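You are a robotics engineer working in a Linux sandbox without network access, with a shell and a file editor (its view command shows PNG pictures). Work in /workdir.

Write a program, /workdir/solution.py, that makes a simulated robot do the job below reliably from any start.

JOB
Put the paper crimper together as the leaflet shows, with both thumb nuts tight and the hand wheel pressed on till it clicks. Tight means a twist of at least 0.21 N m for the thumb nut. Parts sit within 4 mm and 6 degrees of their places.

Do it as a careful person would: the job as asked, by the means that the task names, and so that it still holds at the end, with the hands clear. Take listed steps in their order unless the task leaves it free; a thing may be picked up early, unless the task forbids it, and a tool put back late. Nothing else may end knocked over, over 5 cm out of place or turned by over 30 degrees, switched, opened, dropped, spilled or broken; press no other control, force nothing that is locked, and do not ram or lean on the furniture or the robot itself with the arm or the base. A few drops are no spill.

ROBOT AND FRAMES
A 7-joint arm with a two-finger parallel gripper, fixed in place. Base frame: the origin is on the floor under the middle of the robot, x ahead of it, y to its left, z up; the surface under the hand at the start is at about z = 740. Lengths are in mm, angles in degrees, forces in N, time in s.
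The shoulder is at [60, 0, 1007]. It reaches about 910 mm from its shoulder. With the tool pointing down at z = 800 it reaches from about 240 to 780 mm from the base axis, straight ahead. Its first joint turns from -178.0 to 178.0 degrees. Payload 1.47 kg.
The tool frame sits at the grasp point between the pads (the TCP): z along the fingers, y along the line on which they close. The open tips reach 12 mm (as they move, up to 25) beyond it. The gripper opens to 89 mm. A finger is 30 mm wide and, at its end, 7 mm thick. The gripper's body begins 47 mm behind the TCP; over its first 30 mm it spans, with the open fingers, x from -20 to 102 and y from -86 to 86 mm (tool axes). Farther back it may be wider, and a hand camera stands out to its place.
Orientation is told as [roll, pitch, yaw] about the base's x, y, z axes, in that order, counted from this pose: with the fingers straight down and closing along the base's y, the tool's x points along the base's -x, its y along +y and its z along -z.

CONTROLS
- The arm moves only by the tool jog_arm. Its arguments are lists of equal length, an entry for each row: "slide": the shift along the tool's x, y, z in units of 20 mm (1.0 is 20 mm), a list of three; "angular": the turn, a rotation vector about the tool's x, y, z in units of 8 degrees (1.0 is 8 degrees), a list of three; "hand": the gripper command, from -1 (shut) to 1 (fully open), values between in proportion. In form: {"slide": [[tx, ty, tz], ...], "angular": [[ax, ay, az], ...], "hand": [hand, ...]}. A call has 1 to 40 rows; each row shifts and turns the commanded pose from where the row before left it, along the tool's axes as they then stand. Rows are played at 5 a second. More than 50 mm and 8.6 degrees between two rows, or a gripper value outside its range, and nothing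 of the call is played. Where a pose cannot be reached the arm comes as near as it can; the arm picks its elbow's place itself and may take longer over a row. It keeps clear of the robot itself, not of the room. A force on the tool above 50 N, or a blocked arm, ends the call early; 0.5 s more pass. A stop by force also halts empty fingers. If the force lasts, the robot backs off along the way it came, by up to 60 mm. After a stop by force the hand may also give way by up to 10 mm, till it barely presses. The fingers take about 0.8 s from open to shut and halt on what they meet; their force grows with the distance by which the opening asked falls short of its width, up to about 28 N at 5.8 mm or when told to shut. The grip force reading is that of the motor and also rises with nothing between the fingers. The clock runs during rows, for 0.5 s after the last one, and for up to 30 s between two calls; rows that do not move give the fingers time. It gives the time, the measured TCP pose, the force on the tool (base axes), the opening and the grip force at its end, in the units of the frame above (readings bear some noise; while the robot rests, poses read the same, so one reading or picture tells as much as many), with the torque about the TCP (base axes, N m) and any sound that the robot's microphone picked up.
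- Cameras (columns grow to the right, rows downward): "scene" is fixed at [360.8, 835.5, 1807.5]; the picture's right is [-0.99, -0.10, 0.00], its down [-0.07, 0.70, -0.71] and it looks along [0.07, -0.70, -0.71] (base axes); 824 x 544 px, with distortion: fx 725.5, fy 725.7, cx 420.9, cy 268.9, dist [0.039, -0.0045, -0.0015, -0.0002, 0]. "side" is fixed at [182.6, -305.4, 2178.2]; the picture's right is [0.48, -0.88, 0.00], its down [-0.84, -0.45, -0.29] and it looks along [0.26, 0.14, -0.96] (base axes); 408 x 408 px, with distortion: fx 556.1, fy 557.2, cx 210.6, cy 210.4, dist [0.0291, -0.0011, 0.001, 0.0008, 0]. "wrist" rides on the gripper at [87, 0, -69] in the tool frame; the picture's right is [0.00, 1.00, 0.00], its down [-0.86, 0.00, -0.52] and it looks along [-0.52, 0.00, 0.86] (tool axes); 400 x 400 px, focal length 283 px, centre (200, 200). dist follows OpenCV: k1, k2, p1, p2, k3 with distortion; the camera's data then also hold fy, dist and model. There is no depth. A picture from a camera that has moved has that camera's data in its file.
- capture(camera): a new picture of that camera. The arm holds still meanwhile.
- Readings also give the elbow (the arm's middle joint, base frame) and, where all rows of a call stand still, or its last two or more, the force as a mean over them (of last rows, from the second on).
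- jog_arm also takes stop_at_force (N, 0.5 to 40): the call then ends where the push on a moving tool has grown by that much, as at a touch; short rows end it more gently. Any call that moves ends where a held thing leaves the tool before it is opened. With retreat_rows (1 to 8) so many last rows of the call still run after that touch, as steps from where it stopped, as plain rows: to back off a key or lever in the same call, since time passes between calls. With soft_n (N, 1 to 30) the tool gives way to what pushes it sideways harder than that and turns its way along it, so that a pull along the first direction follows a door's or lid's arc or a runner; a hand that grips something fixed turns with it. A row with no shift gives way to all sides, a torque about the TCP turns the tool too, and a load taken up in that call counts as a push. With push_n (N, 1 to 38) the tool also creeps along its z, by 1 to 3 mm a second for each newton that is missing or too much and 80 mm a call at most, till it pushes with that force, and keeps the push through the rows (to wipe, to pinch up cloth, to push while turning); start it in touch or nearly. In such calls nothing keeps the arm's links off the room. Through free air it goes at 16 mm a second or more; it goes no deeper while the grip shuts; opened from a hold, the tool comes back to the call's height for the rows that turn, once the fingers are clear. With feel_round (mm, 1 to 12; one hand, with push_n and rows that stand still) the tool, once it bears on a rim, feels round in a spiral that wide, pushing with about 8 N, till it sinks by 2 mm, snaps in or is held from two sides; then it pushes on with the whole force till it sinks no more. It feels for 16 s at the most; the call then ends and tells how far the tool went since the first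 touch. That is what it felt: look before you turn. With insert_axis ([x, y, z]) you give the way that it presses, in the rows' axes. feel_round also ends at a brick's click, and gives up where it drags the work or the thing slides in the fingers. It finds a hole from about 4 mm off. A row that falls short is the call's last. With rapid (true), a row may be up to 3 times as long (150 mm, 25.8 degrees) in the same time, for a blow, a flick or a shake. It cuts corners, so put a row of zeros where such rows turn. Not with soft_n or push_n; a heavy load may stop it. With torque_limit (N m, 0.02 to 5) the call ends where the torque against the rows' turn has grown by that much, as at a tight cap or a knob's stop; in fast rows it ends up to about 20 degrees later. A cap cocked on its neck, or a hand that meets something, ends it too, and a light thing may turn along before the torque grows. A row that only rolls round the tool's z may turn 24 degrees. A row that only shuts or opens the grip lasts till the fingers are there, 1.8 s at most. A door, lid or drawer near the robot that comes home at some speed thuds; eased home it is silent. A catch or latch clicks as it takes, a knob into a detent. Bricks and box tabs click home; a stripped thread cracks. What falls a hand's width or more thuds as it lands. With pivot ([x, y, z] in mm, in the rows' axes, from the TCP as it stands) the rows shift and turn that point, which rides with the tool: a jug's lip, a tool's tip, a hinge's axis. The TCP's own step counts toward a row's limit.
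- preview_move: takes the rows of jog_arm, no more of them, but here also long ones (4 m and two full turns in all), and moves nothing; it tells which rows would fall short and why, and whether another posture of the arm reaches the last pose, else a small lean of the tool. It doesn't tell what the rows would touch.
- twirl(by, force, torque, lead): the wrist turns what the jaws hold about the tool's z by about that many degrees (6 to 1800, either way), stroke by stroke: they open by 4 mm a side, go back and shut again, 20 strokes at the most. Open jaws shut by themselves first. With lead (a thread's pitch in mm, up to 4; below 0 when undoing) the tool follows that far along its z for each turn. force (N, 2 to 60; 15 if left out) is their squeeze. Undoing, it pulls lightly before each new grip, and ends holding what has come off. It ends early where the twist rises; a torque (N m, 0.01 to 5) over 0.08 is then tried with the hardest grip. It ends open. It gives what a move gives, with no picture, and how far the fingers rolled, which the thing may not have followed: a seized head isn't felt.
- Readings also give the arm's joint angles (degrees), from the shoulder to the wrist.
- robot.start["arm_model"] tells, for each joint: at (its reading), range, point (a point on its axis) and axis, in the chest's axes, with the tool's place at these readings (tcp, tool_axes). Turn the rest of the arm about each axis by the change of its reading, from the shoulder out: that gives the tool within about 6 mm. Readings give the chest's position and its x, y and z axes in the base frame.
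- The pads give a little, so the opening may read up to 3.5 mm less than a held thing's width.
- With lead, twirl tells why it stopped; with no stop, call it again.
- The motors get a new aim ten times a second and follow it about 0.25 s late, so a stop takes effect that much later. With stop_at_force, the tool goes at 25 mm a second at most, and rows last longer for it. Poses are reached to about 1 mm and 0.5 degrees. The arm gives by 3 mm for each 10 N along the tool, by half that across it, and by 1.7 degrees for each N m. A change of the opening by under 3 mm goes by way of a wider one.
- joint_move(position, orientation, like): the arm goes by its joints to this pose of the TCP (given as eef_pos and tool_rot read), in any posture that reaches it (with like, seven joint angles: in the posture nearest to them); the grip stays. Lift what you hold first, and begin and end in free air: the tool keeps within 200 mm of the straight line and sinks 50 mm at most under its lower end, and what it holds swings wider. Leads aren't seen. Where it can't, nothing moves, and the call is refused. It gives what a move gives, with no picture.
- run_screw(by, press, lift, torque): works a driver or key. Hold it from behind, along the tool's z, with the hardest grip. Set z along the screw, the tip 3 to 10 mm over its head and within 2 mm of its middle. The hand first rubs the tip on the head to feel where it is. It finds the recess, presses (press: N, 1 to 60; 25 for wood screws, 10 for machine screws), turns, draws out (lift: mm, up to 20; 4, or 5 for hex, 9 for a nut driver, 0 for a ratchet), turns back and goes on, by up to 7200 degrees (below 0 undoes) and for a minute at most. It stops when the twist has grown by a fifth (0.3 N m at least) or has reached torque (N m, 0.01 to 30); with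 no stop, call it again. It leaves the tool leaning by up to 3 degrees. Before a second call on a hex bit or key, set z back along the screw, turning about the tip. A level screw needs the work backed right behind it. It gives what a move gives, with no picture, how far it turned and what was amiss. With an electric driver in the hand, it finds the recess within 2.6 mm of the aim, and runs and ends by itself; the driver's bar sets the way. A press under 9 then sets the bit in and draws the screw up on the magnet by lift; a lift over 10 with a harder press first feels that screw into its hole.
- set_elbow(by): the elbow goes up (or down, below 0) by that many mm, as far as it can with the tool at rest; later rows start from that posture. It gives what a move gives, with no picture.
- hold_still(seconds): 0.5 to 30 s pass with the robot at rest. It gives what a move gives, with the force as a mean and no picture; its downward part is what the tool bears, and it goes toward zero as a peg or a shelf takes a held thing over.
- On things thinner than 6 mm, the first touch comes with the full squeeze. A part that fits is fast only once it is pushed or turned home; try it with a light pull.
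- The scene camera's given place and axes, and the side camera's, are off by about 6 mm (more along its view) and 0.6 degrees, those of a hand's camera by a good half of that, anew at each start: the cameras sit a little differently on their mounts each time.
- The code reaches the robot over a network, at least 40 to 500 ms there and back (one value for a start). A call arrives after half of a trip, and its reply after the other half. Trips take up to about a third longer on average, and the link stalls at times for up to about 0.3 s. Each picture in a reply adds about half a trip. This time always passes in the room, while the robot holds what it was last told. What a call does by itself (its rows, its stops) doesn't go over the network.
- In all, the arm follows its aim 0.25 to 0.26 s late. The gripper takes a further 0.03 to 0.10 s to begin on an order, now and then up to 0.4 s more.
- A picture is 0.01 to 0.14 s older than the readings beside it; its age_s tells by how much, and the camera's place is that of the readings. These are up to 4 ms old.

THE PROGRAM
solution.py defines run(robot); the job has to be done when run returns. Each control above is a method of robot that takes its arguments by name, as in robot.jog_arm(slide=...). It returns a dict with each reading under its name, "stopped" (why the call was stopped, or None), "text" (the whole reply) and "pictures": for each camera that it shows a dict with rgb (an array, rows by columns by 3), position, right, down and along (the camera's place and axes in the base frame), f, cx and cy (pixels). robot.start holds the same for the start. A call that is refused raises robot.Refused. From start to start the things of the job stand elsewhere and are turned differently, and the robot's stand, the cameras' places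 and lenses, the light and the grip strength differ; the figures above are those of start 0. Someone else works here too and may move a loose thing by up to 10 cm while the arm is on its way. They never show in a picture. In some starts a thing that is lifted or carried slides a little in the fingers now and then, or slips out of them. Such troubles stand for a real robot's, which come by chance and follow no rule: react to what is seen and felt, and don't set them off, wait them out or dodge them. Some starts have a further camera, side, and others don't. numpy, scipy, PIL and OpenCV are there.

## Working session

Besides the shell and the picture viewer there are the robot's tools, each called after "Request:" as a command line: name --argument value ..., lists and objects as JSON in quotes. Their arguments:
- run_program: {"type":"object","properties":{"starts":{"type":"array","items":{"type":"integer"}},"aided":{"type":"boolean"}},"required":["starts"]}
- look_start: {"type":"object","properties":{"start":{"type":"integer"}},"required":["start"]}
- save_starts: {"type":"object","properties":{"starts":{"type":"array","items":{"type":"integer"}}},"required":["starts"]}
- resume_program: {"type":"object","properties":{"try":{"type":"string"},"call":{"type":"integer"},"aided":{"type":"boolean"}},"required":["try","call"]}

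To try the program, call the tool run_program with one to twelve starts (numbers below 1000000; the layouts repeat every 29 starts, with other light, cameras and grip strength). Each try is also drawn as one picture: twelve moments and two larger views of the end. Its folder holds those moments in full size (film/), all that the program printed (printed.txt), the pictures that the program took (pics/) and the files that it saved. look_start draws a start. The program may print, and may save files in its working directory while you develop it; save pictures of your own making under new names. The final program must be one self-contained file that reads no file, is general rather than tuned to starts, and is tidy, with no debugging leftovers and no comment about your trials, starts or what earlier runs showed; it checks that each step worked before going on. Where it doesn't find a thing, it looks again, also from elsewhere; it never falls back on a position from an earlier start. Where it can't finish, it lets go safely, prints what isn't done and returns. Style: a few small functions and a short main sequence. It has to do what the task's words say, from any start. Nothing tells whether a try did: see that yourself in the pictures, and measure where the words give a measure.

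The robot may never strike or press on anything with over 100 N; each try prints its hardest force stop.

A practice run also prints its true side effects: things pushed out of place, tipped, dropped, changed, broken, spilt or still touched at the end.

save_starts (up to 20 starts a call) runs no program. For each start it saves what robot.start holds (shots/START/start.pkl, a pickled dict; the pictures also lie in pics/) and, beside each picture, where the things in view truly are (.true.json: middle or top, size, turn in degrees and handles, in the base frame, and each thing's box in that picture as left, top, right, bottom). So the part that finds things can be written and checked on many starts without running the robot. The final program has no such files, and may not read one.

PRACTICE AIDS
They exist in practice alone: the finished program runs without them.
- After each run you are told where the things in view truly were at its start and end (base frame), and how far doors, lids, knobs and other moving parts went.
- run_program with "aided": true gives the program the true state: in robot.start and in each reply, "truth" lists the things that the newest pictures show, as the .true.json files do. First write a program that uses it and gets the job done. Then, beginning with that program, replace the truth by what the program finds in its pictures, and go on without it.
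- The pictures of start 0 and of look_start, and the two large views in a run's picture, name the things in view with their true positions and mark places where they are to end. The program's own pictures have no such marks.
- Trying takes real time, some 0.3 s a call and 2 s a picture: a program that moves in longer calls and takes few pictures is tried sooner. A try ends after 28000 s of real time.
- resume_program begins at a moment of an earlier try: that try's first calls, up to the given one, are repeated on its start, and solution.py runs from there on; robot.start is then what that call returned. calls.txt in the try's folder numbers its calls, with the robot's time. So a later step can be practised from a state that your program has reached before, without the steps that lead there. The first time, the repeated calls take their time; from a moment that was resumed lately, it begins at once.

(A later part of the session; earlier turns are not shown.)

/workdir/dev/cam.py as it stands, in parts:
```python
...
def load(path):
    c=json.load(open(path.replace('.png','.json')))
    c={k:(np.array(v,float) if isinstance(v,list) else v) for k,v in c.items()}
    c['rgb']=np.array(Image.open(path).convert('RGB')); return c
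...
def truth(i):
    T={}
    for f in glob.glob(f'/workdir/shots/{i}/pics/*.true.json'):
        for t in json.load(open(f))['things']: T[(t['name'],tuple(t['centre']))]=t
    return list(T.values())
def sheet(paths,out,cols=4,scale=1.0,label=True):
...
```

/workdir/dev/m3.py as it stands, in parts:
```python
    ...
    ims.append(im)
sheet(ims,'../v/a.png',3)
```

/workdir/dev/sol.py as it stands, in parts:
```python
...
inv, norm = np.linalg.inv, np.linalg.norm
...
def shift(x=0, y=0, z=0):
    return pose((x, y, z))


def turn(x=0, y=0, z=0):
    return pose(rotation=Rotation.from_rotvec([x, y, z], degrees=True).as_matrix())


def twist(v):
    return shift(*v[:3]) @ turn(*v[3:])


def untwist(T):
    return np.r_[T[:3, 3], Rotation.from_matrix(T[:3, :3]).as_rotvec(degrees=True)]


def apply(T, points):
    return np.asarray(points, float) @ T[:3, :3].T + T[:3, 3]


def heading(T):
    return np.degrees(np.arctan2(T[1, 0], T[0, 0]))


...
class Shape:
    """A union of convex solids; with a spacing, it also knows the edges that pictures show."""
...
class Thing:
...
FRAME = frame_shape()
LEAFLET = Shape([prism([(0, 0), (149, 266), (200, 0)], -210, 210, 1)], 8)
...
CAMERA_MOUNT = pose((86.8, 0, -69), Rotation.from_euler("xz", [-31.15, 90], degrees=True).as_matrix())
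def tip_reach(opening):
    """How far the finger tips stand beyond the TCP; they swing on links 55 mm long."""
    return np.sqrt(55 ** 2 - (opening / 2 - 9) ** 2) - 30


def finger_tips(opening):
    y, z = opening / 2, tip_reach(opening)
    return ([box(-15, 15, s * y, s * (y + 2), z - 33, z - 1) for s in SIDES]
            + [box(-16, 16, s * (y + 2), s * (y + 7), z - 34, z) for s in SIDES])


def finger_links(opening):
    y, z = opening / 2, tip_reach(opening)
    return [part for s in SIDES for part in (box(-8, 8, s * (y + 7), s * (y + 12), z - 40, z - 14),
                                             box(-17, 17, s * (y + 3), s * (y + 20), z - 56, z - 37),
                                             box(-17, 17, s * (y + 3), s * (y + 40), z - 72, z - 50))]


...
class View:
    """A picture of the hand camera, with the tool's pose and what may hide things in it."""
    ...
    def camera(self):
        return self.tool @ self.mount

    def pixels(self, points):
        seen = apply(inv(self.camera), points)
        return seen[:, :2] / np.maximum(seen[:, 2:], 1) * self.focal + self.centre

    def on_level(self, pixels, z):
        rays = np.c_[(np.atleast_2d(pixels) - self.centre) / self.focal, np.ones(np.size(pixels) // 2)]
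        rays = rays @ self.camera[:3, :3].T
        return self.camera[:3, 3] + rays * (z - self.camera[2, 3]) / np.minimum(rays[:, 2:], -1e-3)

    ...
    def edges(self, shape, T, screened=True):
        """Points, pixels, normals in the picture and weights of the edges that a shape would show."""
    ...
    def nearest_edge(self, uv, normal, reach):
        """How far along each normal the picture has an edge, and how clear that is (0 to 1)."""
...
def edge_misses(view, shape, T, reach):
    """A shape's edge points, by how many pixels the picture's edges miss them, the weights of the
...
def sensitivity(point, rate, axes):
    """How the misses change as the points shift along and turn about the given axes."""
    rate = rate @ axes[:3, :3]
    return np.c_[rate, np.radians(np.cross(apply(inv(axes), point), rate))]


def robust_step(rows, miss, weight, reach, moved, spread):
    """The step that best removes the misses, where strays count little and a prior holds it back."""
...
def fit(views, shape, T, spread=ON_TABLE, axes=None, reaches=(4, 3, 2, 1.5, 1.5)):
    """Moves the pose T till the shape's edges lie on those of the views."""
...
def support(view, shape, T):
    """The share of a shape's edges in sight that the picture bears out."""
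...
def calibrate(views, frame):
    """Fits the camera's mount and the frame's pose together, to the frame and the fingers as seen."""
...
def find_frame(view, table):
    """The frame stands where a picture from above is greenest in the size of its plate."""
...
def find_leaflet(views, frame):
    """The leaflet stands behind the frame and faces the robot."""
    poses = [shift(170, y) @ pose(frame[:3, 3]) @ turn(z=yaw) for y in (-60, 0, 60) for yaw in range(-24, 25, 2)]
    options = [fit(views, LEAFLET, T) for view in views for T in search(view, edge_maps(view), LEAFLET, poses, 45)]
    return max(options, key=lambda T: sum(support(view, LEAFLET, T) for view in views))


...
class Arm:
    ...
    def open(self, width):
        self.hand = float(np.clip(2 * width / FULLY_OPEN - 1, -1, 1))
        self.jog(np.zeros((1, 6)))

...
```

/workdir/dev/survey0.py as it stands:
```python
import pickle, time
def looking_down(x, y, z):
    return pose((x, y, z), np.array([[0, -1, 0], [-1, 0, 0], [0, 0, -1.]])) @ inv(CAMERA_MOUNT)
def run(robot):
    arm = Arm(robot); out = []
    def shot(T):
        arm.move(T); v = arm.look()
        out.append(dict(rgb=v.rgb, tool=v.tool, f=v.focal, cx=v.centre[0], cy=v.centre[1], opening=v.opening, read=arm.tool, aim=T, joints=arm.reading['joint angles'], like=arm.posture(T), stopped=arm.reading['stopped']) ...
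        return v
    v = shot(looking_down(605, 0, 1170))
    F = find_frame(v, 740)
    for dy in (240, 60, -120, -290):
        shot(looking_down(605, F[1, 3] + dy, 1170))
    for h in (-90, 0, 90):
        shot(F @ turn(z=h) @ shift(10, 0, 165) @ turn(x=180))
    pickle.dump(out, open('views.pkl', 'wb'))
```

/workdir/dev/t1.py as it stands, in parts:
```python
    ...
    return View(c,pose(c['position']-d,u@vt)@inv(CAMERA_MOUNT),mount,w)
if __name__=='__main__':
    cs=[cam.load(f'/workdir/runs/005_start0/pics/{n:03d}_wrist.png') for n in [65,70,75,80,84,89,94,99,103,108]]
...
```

```bash
cd /workdir
cat > dev/t2.py <<'E'
import pickle,sys,time,glob
from sol import *
import cam
np.set_printoptions(suppress=True,precision=2,linewidth=200)
def views(n,run='007'):
    return [View(dict(rgb=o['rgb'],f=o['f'],cx=o['cx'],cy=o['cy']),o['tool'],CAMERA_MOUNT,o['opening']) for o in pickle.load(open(f'/workdir/runs/{run}_start{n}/views.pkl','rb'))]
def draw(v,things,scale=2):
    im=cv2.resize(v.rgb,None,fx=scale,fy=scale,interpolation=cv2.INTER_CUBIC)
    for t in things:
        try: _,uv,_,_=v.edges(t.shape,t.pose,screened=False)
        except ValueError: continue
        for p in uv: cv2.circle(im,tuple(np.round(((p+.5)*scale-.5)).astype(int)),0,(255,0,255) if t.score>.5 else (0,255,255),-1)
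        if t.kind and len(uv): cv2.putText(im,f'{t.kind.name[:7]} {t.score:.2f}',tuple((uv.min(0)*scale).astype(int)),0,.4,(0,0,255),1)
    return im
if __name__=='__main__':
  for n in [0,1,2,3,4,5,6,7,8,9,21,22]:
    raw=pickle.load(open(f'/workdir/runs/007_start{n}/views.pkl','rb'))
    if n==0:
        for o in raw: print(untwist(inv(o['aim'])@o['tool']),untwist(inv(o['read'])@o['tool']),np.array(o['joints'])-o['like'])
    vs=views(n); t=time.time()
    F=find_frame(vs[0],740); m,F=calibrate([vs[0]]+vs[5:],F)
    for v in vs: v.mount=m
    t1=time.time(); L=find_leaflet(vs[2:4],F)
    tr=[t for t in cam.truth(n) if t['name']=='leaflet']
    print(n,untwist(inv(CAMERA_MOUNT)@m),untwist(F)[[0,1,2,5]],[round(float(support(v,FRAME,F)),2) for v in [vs[0]]+vs[5:]],'L',apply(L,[100,0,0])[:2],round(heading(L),1),[round(float(support(v,LEAFLET,L)),2) for v in vs[2:4]],round(t1-t,1),round(time.time()-t1,1))
    if n in (0,22): cam.sheet([draw(v,[Thing(FRAME,F),Thing(LEAFLET,L)],1) for v in vs],f'../v/s{n}.png',4,1)
E
cd dev; python t2.py
```

```text
[-0.26 -0.52  0.67  0.06  0.01 -0.03] [-0.38 -0.32  0.3   0.01  0.06 -0.12] [ 1.3   0.11 -1.2  -0.05 -0.59 -0.01  0.5 ]
[ 0.03  1.05  0.57 -0.05 -0.05  0.02] [-0.39  0.13  0.49  0.01  0.   -0.07] [-1.17  0.09  1.   -0.16  0.33  0.14 -0.23]
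[-0.96 -0.81  0.09 -0.12 -0.04 -0.15] [-0.58 -0.04  0.26  0.03  0.01 -0.06] [ 0.24  0.01 -0.1   0.05 -0.43  0.09  0.46]
[-0.3  -0.18  0.17  0.25 -0.15  0.  ] [-0.66 -0.31  0.01 -0.1   0.   -0.08] [ 0.34  0.14 -0.4  -0.3   0.14  0.51 -0.18]
[-0.58 -1.57  0.01 -0.1   0.01  0.01] [-0.8   0.01  0.4   0.05  0.06 -0.08] [ 0.48 -0.24 -0.4   0.25 -0.08 -0.21  0.28]
[ 0.24  0.7   0.2   0.09 -0.07  0.11] [-0.68  0.13  0.2   0.09  0.03 -0.13] [ 0.56 -0.12 -0.8   0.18  0.4  -0.06 -0.21]
[ 0.27  0.39  0.64 -0.02 -0.1  -0.05] [-0.23  0.3   0.04 -0.02  0.1   0.02] [ 0.13  0.23 -0.2  -0.29  0.1   0.26 -0.13]
[ 0.13  0.56  0.15 -0.1  -0.04  0.08] [-0.04  0.01 -0.05  0.   -0.03 -0.06] [-0.67  0.    0.8  -0.04 -0.4  -0.06  0.37]
0 [ 0.03 -0.98 -4.88 -0.22 -0.34  0.48] [617.95 -59.91 737.14  -0.03] [0.64, 0.77, 0.78, 0.78] L [881.85 -93.5 ] -1.1 [0.79, 0.95] 1.3 0.6
1 [-2.36  1.53  1.81 -0.32 -0.05  0.06] [618.33 -60.08 738.52  -0.05] [0.79, 0.75, 0.82, 0.78] L [884.37 -22.62] -0.2 [0.81, 0.96] 1.2 0.6
2 [-0.16  2.23 -0.66 -0.   -0.26  0.48] [617.99 -59.68 737.91  -0.43] [0.63, 0.65, 0.69, 0.67] L [889.13 -62.84] -0.5 [0.69, 0.91] 1.3 0.6
3 [ 1.73 -0.09  0.88  0.23 -0.07 -0.04] [ 618.04 -159.56  736.75   -0.23] [0.74, 0.76, 0.78, 0.81] L [ 885.99 -175.68] 0.3 [0.87, 0.76] 1.4 0.6
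4 [-2.7  -0.51  4.1  -0.12 -0.11  0.01] [618.03 -59.83 738.94  -0.05] [0.64, 0.7, 0.74, 0.74] L [888.08 -61.05] -0.0 [0.73, 0.99] 1.3 0.6
5 [ 0.55 -1.23 -0.61 -0.06 -0.06  0.47] [ 617.87 -109.85  737.14   -0.34] [0.72, 0.74, 0.76, 0.75] L [890.99 -69.15] 0.3 [0.7, 0.68] 1.4 0.6
6 [ 2.53 -0.33 -1.22 -0.02 -0.1   0.49] [ 617.99 -160.16  736.93   -0.43] [0.79, 0.78, 0.78, 0.81] L [ 881.66 -153.97] 0.8 [0.8, 0.61] 1.4 0.9
7 [-3.   -2.48 -5.25 -0.47  0.27  0.37] [ 617.86 -159.88  738.08   -0.13] [0.83, 0.78, 0.83, 0.8] L [ 888.35 -159.13] -0.1 [0.84, 0.7] 1.5 0.7
8 [-1.74  2.67  2.92 -0.18 -0.03 -0.19] [ 617.54 -160.12  738.74    0.07] [0.77, 0.72, 0.72, 0.75] L [ 865.17 -123.61] -1.2 [0.71, 0.57] 1.6 0.8
9 [ 3.   -1.41 -1.59 -0.07  0.06  0.55] [617.94 -60.21 737.36  -0.44] [0.63, 0.77, 0.74, 0.81] L [882.75 -19.43] 1.8 [0.75, 0.81] 1.7 0.8
21 [-2.06  0.19  1.05  0.2   0.09 -0.17] [ 617.94 -159.96  739.2    -0.04] [0.83, 0.82, 0.81, 0.83] L [ 871.34 -178.73] 1.0 [0.8, 0.66] 1.9 0.8
22 [ 0.92  2.79  5.4  -0.18  0.02 -0.36] [ 667.83 -109.98  738.73    0.28] [0.72, 0.71, 0.71, 0.76] L [895.63 -40.55] 13.3 [0.57, 0.73] 1.7 0.7
```

View /workdir/v/s22.png

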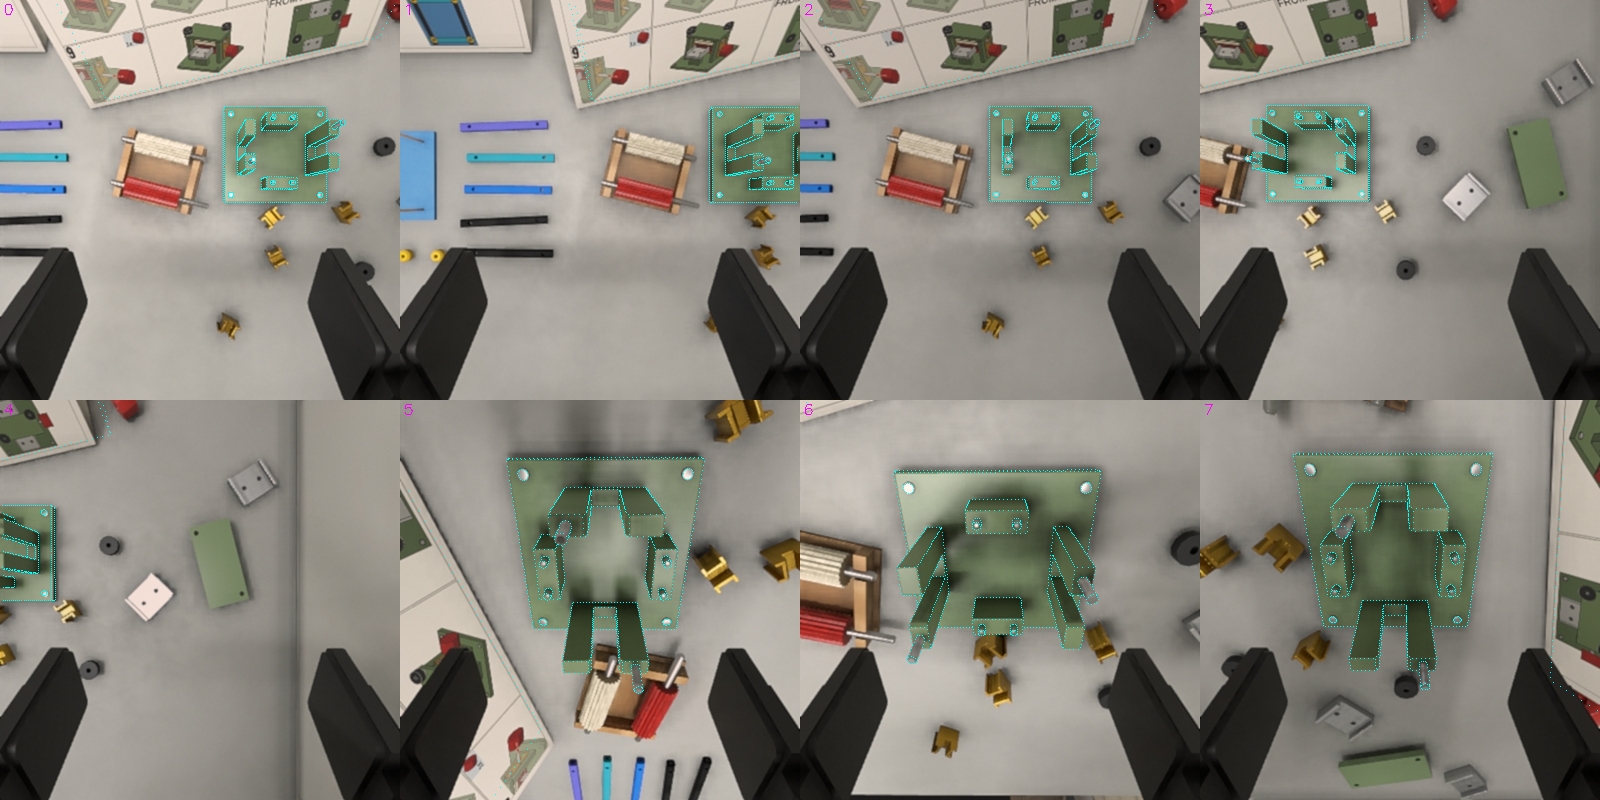

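```bash
cd /workdir/dev; cat > t3.py <<'E'
from t2 import *
import sol
def calib(views, frame, fw=.3, reaches=(10,8,6,4,3,2,2,1.5,1.5,1.5,1.5,1.5)):
    mount, moved = CAMERA_MOUNT, np.zeros(12)
    spread = np.array([5, 5, 8, .6, .6, .6, 30, 30, 5, .01, .01, 10])
    fingers = [Shape(finger_tips(view.opening), 1) for view in views[:1]]*len(views)
    for reach in reaches:
        here, found = frame @ twist(moved[6:]), []
        for view, tips in zip(views, fingers):
            view.mount = mount @ twist(moved[:6])
            point, miss, weight, rate = edge_misses(view, FRAME, here, reach)
            found.append((np.c_[-sensitivity(point, rate, view.camera), sensitivity(point, rate, here)], miss, weight))
            screens, view.screens = view.screens, [Thing(Shape(finger_links(view.opening)), view.tool)]
            point, miss, weight, rate = edge_misses(view, tips, view.tool, reach)
            found.append((np.c_[-sensitivity(point, rate, view.camera), np.zeros((len(miss), 6))], miss, fw * weight))
            view.screens = screens
        moved += robust_step(*map(np.concatenate, zip(*found)), reach, moved, spread)
    return mount @ twist(moved[:6]), frame @ twist(moved[6:])
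if __name__=='__main__':
  for n in [0,1,2,3,4,5,6,7,8,9,21,22]:
    vs=views(n); F0=find_frame(vs[0],740)
    out=[]
    for fw in (0,.3):
        m,F=calib(vs,F0,fw); out+=[untwist(inv(CAMERA_MOUNT)@m),untwist(F)[[0,1,2,5]]]
        if fw==0:
            for v in vs: v.mount=m; v.screens=[Thing(Shape(finger_links(v.opening)),v.tool)]
            tips=Shape(finger_tips(88.9),1); v=vs[6]
            T=fit([v],tips,v.tool,np.array([5,5,5,1e-3,1e-3,1e-3]),reaches=(8,6,4,3,2,1.5,1.5)); out.append(untwist(inv(v.tool)@T)[:3]); out.append(round(support(v,tips,T),2))
            if n==0: cam.sheet([draw(v,[Thing(tips,T)],4)[900:]],'../v/a.png',1,1)
            vs=views(n)
    print(n,*out)
E
python t3.py
```

```text
0 [-0.39 -0.43 -6.61 -0.29 -0.24  0.49] [617.95 -59.87 738.74  -0.02] [ 1.44 -0.25 -2.9 ] 0.42 [-0.12 -1.19 -4.84 -0.34 -0.27  0.47] [618.   -59.93 737.43  -0.04]
1 [-2.49  2.31  1.04 -0.23 -0.02  0.01] [618.32 -60.05 739.42  -0.01] [ 0.41  0.28 -2.13] 0.55 [-2.84  2.72  1.1  -0.16  0.04  0.04] [618.33 -60.08 739.57  -0.01]
2 [-0.52  1.84 -1.4  -0.19 -0.13  0.05] [617.98 -59.77 738.59   0.  ] [ 1.55  0.27 -2.74] 0.46 [-0.37  1.39 -0.83 -0.24 -0.15  0.04] [617.98 -59.78 738.07   0.  ]
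3 [ 1.48  1.03 -1.24  0.22 -0.   -0.32] [ 618.04 -159.55  739.17    0.01] [ 1.08  0.1  -2.36] 0.47 [ 1.35 -0.12  0.63  0.08  0.03 -0.31] [ 618.05 -159.56  737.63    0.01]
4 [-2.87 -1.19  4.18 -0.24 -0.07 -0.01] [618.03 -59.81 738.67   0.  ] [ 1.36 -0.1   0.34] 0.42 [-2.78 -0.48  4.15 -0.12 -0.09 -0.01] [618.02 -59.83 739.03  -0.01]
5 [ 0.5  -0.29 -2.75 -0.11 -0.03  0.04] [ 617.83 -109.87  739.61    0.03] [ 1.37  0.39 -2.61] 0.44 [ 0.1  -1.6  -0.35 -0.25  0.02  0.09] [ 617.9  -109.71  737.7     0.02]
6 [ 2.58  0.45 -3.29 -0.1  -0.08  0.09] [ 618.01 -160.19  739.19   -0.05] [ 1.09  0.37 -3.17] 0.47 [ 2.07 -0.67 -1.14 -0.21 -0.01  0.13] [ 618.11 -160.1   737.56   -0.05]
7 [-3.28 -1.09 -6.9  -0.37  0.34  0.22] [ 617.84 -159.87  740.1     0.01] [ 0.17 -0.28 -2.94] 0.56 [-2.92 -2.77 -4.25 -0.58  0.29  0.21] [ 617.82 -159.76  738.06    0.09]
8 [-1.83  2.12  3.13 -0.26 -0.02 -0.13] [ 617.54 -160.1   738.43    0.  ] [ 1.17 -0.17 -2.71] 0.44 [-1.68  2.69  2.95 -0.17 -0.04 -0.14] [ 617.55 -160.11  738.76    0.01]
9 [ 2.47 -0.17 -4.06 -0.08  0.22  0.18] [617.96 -60.19 740.04  -0.  ] [ 1.18  0.07 -1.03] 0.42 [ 2.3  -1.93 -1.23 -0.28  0.26  0.18] [618.05 -60.2  737.72  -0.  ]
21 [-2.13 -0.22  0.97  0.11  0.1  -0.19] [ 617.94 -159.96  739.08   -0.02] [ 1.17 -0.1   0.03] 0.43 [-2.06  0.21  1.08  0.19  0.1  -0.2 ] [ 617.94 -159.97  739.23   -0.03]
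22 [ 1.56  2.15  5.64 -0.29 -0.17 -0.15] [ 667.86 -109.99  738.1     0.  ] [ 1.35  0.14 -2.06] 0.4 [ 1.37  2.77  5.37 -0.19 -0.13 -0.15] [ 667.85 -109.97  738.64   -0.  ]
```

View /workdir/v/a.png

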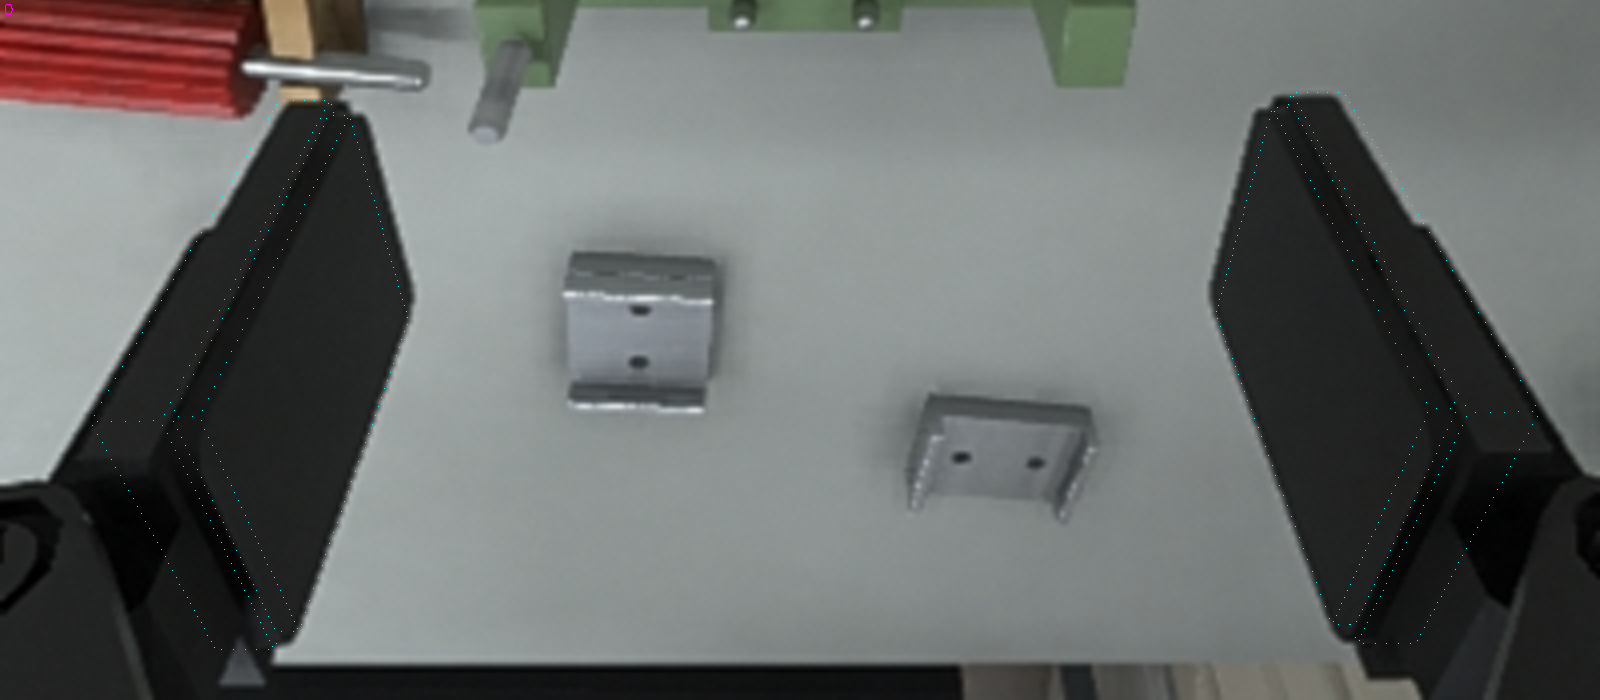

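```bash
cd /workdir/dev; cat > t4.py <<'E'
from t2 import *
from scipy.optimize import least_squares
def calib(views, frame, sz=.01, reaches=(10,8,6,4,3,2,2,1.5,1.5,1.5,1.5,1.5)):
    mount, moved = CAMERA_MOUNT, np.zeros(12)
    spread = np.array([5, 5, 8, .6, .6, .6, 30, 30, sz, .01, .01, 10])
    for reach in reaches:
        here, found = frame @ twist(moved[6:]), []
        for view in views:
            view.mount = mount @ twist(moved[:6])
            point, miss, weight, rate = edge_misses(view, FRAME, here, reach)
            found.append((np.c_[-sensitivity(point, rate, view.camera), sensitivity(point, rate, here)], miss, weight))
        moved += robust_step(*map(np.concatenate, zip(*found)), reach, moved, spread)
    return mount @ twist(moved[:6]), frame @ twist(moved[6:])
if __name__=='__main__':
  data={}
  for n in [0,1,2,3,4,5,6,7,8,9,21,22]:
    vs=views(n); F0=find_frame(vs[0],740); m,F=calib(vs,F0); data[n]=(m,F)
    for v in vs: v.mount=m
    print(n,untwist(inv(CAMERA_MOUNT)@m),untwist(F)[[0,1,2,5]],[round(float(support(v,FRAME,F)),2) for v in vs])
    # measure silhouette lines in tool frame
    y=44.45; z=tip_reach(88.9); res=[]
    for s in (1,-1):
      for (p,q,d) in [((-15,s*y,z-5),(-15,s*y,z-28),(-1,0,0)), ((-11,s*y,z-1),(11,s*y,z-1),(0,0,1)), ((16,s*(y+3.2),z),(16,s*(y+6),z),(0,0,1)), ((16,s*(y+7),z-3),(16,s*(y+7),z-14),(0,s,0))]:
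        P=np.linspace(p,q,15); r=[]
        for v in vs[:5]:
            uv=v.pixels(apply(v.tool,P)); t=uv[-1]-uv[0]; nrm=np.tile(t[::-1]*(-1,1)/norm(t),(15,1))
            rate=((v.pixels(apply(v.tool,P+d))-uv)*nrm).sum(1)
            miss,c=v.nearest_edge(uv,nrm,6); r+=list(miss/rate)
        res.append(np.median(r))
    print('    ',np.array(res))
  pickle.dump(data,open('cal007.pkl','wb'))
E
python t4.py
```

```text
0 [-0.41  0.94 -7.6  -0.1  -0.24  0.5 ] [617.93 -59.87 740.    -0.02] [0.72, 0.8, 0.75, 0.73, 0.84, 0.76, 0.79, 0.77]
     [ 0.07 -0.72 -3.59 -0.43 -1.59 -1.67 -3.16  0.19]
1 [-2.49  2.91  0.54 -0.15 -0.02  0.01] [618.33 -60.02 740.    -0.01] [0.79, 0.84, 0.79, 0.77, 0.89, 0.73, 0.83, 0.8]
     [-1.23 -1.09 -2.84  0.33 -0.07 -0.29 -2.86 -0.15]
2 [-0.52  3.32 -2.59  0.02 -0.13  0.06] [617.97 -59.73 740.     0.  ] [0.63, 0.71, 0.66, 0.65, 0.8, 0.65, 0.68, 0.69]
     [-1.65 -1.62 -3.04  0.17 -0.59 -0.73 -3.06 -0.37]
3 [ 1.47  1.9  -1.89  0.34  0.   -0.32] [ 618.03 -159.54  740.      0.01] [0.77, 0.78, 0.75, 0.75, 0.89, 0.79, 0.79, 0.79]
     [-0.61 -1.16 -3.44 -0.13 -0.26 -0.77 -3.32 -0.29]
4 [-2.9   0.17  3.13 -0.05 -0.07 -0.01] [618.01 -59.8  740.    -0.  ] [0.66, 0.74, 0.68, 0.71, 0.74, 0.71, 0.74, 0.74]
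     [-0.41 -0.72 -3.2  -0.3  -1.06 -1.09 -1.55 -0.06]
5 [ 0.5   0.15 -3.07 -0.05 -0.03  0.04] [ 617.82 -109.87  740.      0.02] [0.75, 0.74, 0.74, 0.75, 0.85, 0.78, 0.73, 0.79]
     [-1.86 -1.54 -2.83  0.34 -0.   -0.28 -2.87 -0.41]
6 [ 2.57  1.33 -3.96  0.02 -0.08  0.09] [ 617.99 -160.18  740.     -0.04] [0.8, 0.78, 0.76, 0.78, 0.88, 0.79, 0.79, 0.83]
     [-1.61 -1.68 -3.02  0.27  0.39 -0.11 -3.21 -0.57]
7 [-3.28 -1.2  -6.82 -0.39  0.34  0.22] [ 617.84 -159.87  740.      0.01] [0.84, 0.77, 0.76, 0.72, 0.88, 0.8, 0.82, 0.81]
     [ 0.03 -0.15 -2.7  -0.35 -1.53 -1.08 -2.47  0.28]
8 [-1.87  3.78  1.85 -0.03 -0.01 -0.14] [ 617.51 -160.06  740.      0.  ] [0.78, 0.78, 0.7, 0.72, 0.81, 0.69, 0.72, 0.74]
     [-0.02 -0.8   0.   -0.57 -0.95 -1.26 -3.42 -0.19]
9 [ 2.47 -0.22 -4.02 -0.09  0.22  0.18] [617.96 -60.19 740.    -0.  ] [0.72, 0.78, 0.71, 0.73, 0.82, 0.75, 0.77, 0.82]
     [-1.19 -1.07 -2.86  0.16 -0.76 -0.77 -2.87 -0.03]
21 [-2.17  0.73  0.24  0.24  0.11 -0.2 ] [ 617.92 -159.96  740.     -0.03] [0.84, 0.8, 0.78, 0.82, 0.86, 0.83, 0.81, 0.83]
     [-0.3  -0.78 -3.25 -0.16 -0.82 -0.84 -2.78  0.04]
22 [ 1.56  3.94  4.02 -0.05 -0.17 -0.16] [ 667.83 -109.97  740.      0.02] [0.65, 0.72, 0.63, 0.69, 0.66, 0.69, 0.69, 0.74]
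     [-1.22 -1.92  0.    0.01 -0.38 -1.46 -2.24 -0.34]
```

```bash
cd /workdir/dev; cat > t5.py <<'E'
from t2 import *
cal=pickle.load(open('cal007.pkl','rb')); ims=[]
for n in (0,22):
    vs=views(n); m,F=cal[n]
    for v in vs: v.mount=m
    tr=[t for t in cam.truth(n) if t['name']=='leaflet']; print(tr[:1])
    c={0:(875,-100,-1),22:(877,-20,13)}[n]
    L=shift(c[0],c[1],740)@turn(z=c[2])@shift(-100)
    for v in (vs[1],vs[2],vs[4]): ims.append(draw(v,[Thing(LEAFLET,L,score=1)],4)[:520])
cam.sheet(ims,'../v/a.png',2,.6)
E
python t5.py
```

```text
[]
[]
```

View /workdir/v/a.png

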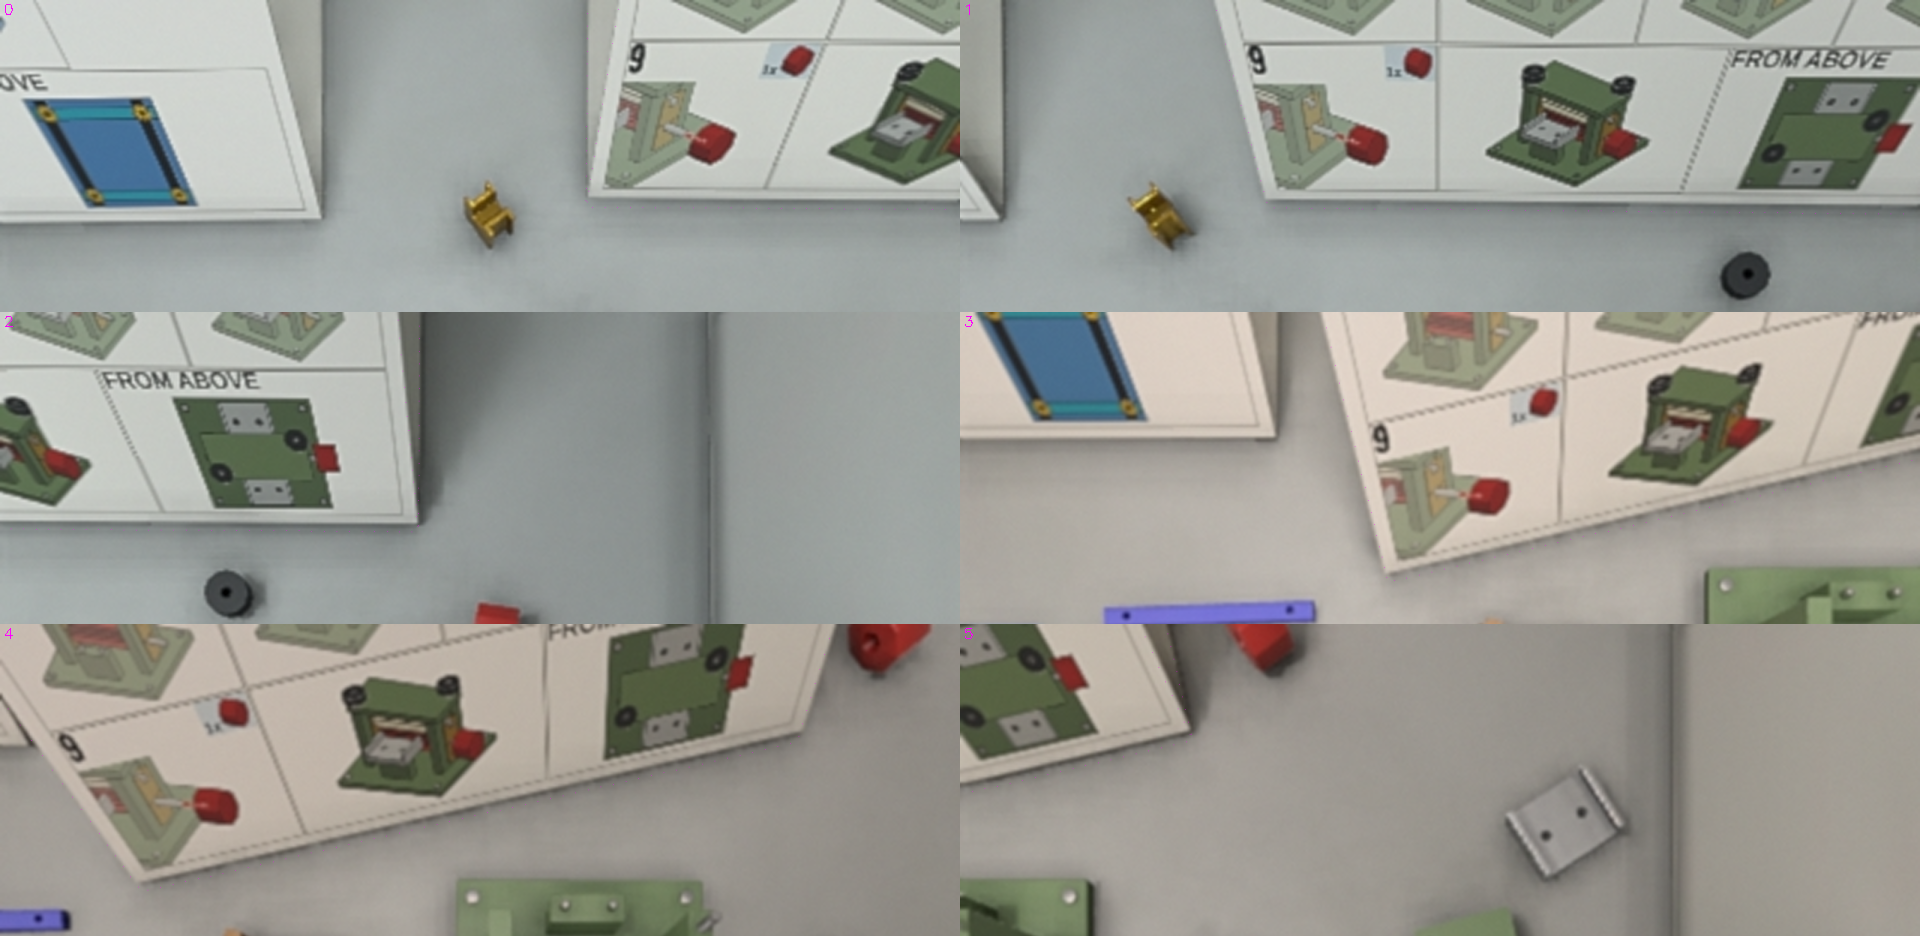

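```bash
cd /workdir/dev; cat > t5.py <<'E'
from t2 import *
cal=pickle.load(open('cal007.pkl','rb')); ims=[]
for n,pts in ((0,[(1,(589,196)),(2,(1267-960,199)),(4,(418,210))]),(22,[(1,(429,260)),(2,(140,881-624)),(2,(802,731-624)),(4,(230,107))])):
    vs=views(n); m,F=cal[n]
    for v in vs: v.mount=m
    for i,p in pts: print(n,i,vs[i].on_level(np.array(p)/2.4-.5,740),vs[i].on_level(np.array(p)/2.4-.5,743))
# slope of side edges
vs=views(0); m,F=cal[0]
for v in vs: v.mount=m
for i,p,y in ((2,(1214-960,0),104),(4,(397,0),-303)):
    v=vs[i]; a=v.camera[:3,3]; d=v.on_level(np.array(p)/2.4-.5,740)[0]-a; print(a+d*(y-a[1])/d[1])
for n in (0,22):
  for f in glob.glob(f'/workdir/shots/{n}/pics/*.true.json'):
    import json
    print(n,[t for t in json.load(open(f))['things'] if 'leaf' in t['name']][:1])
E
python t5.py
```

```text
0 1 [[785.81 109.78 740.  ]] [[784.57 110.25 743.  ]]
0 2 [[784.45 112.33 740.  ]] [[783.21 111.56 743.  ]]
0 4 [[ 777.65 -308.02  740.  ]] [[ 776.45 -308.3   743.  ]]
22 1 [[738.73 161.57 740.  ]] [[737.76 161.32 743.  ]]
22 2 [[739.07 163.13 740.  ]] [[738.09 161.61 743.  ]]
22 2 [[ 833.94 -250.27  740.  ]] [[ 832.29 -248.88  743.  ]]
22 4 [[ 832.78 -245.47  740.  ]] [[ 831.14 -246.58  743.  ]]
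[823.7  104.   865.39]
[ 870.46 -303.    799.75]
0 []
0 []
0 []
22 []
22 []
22 []
```

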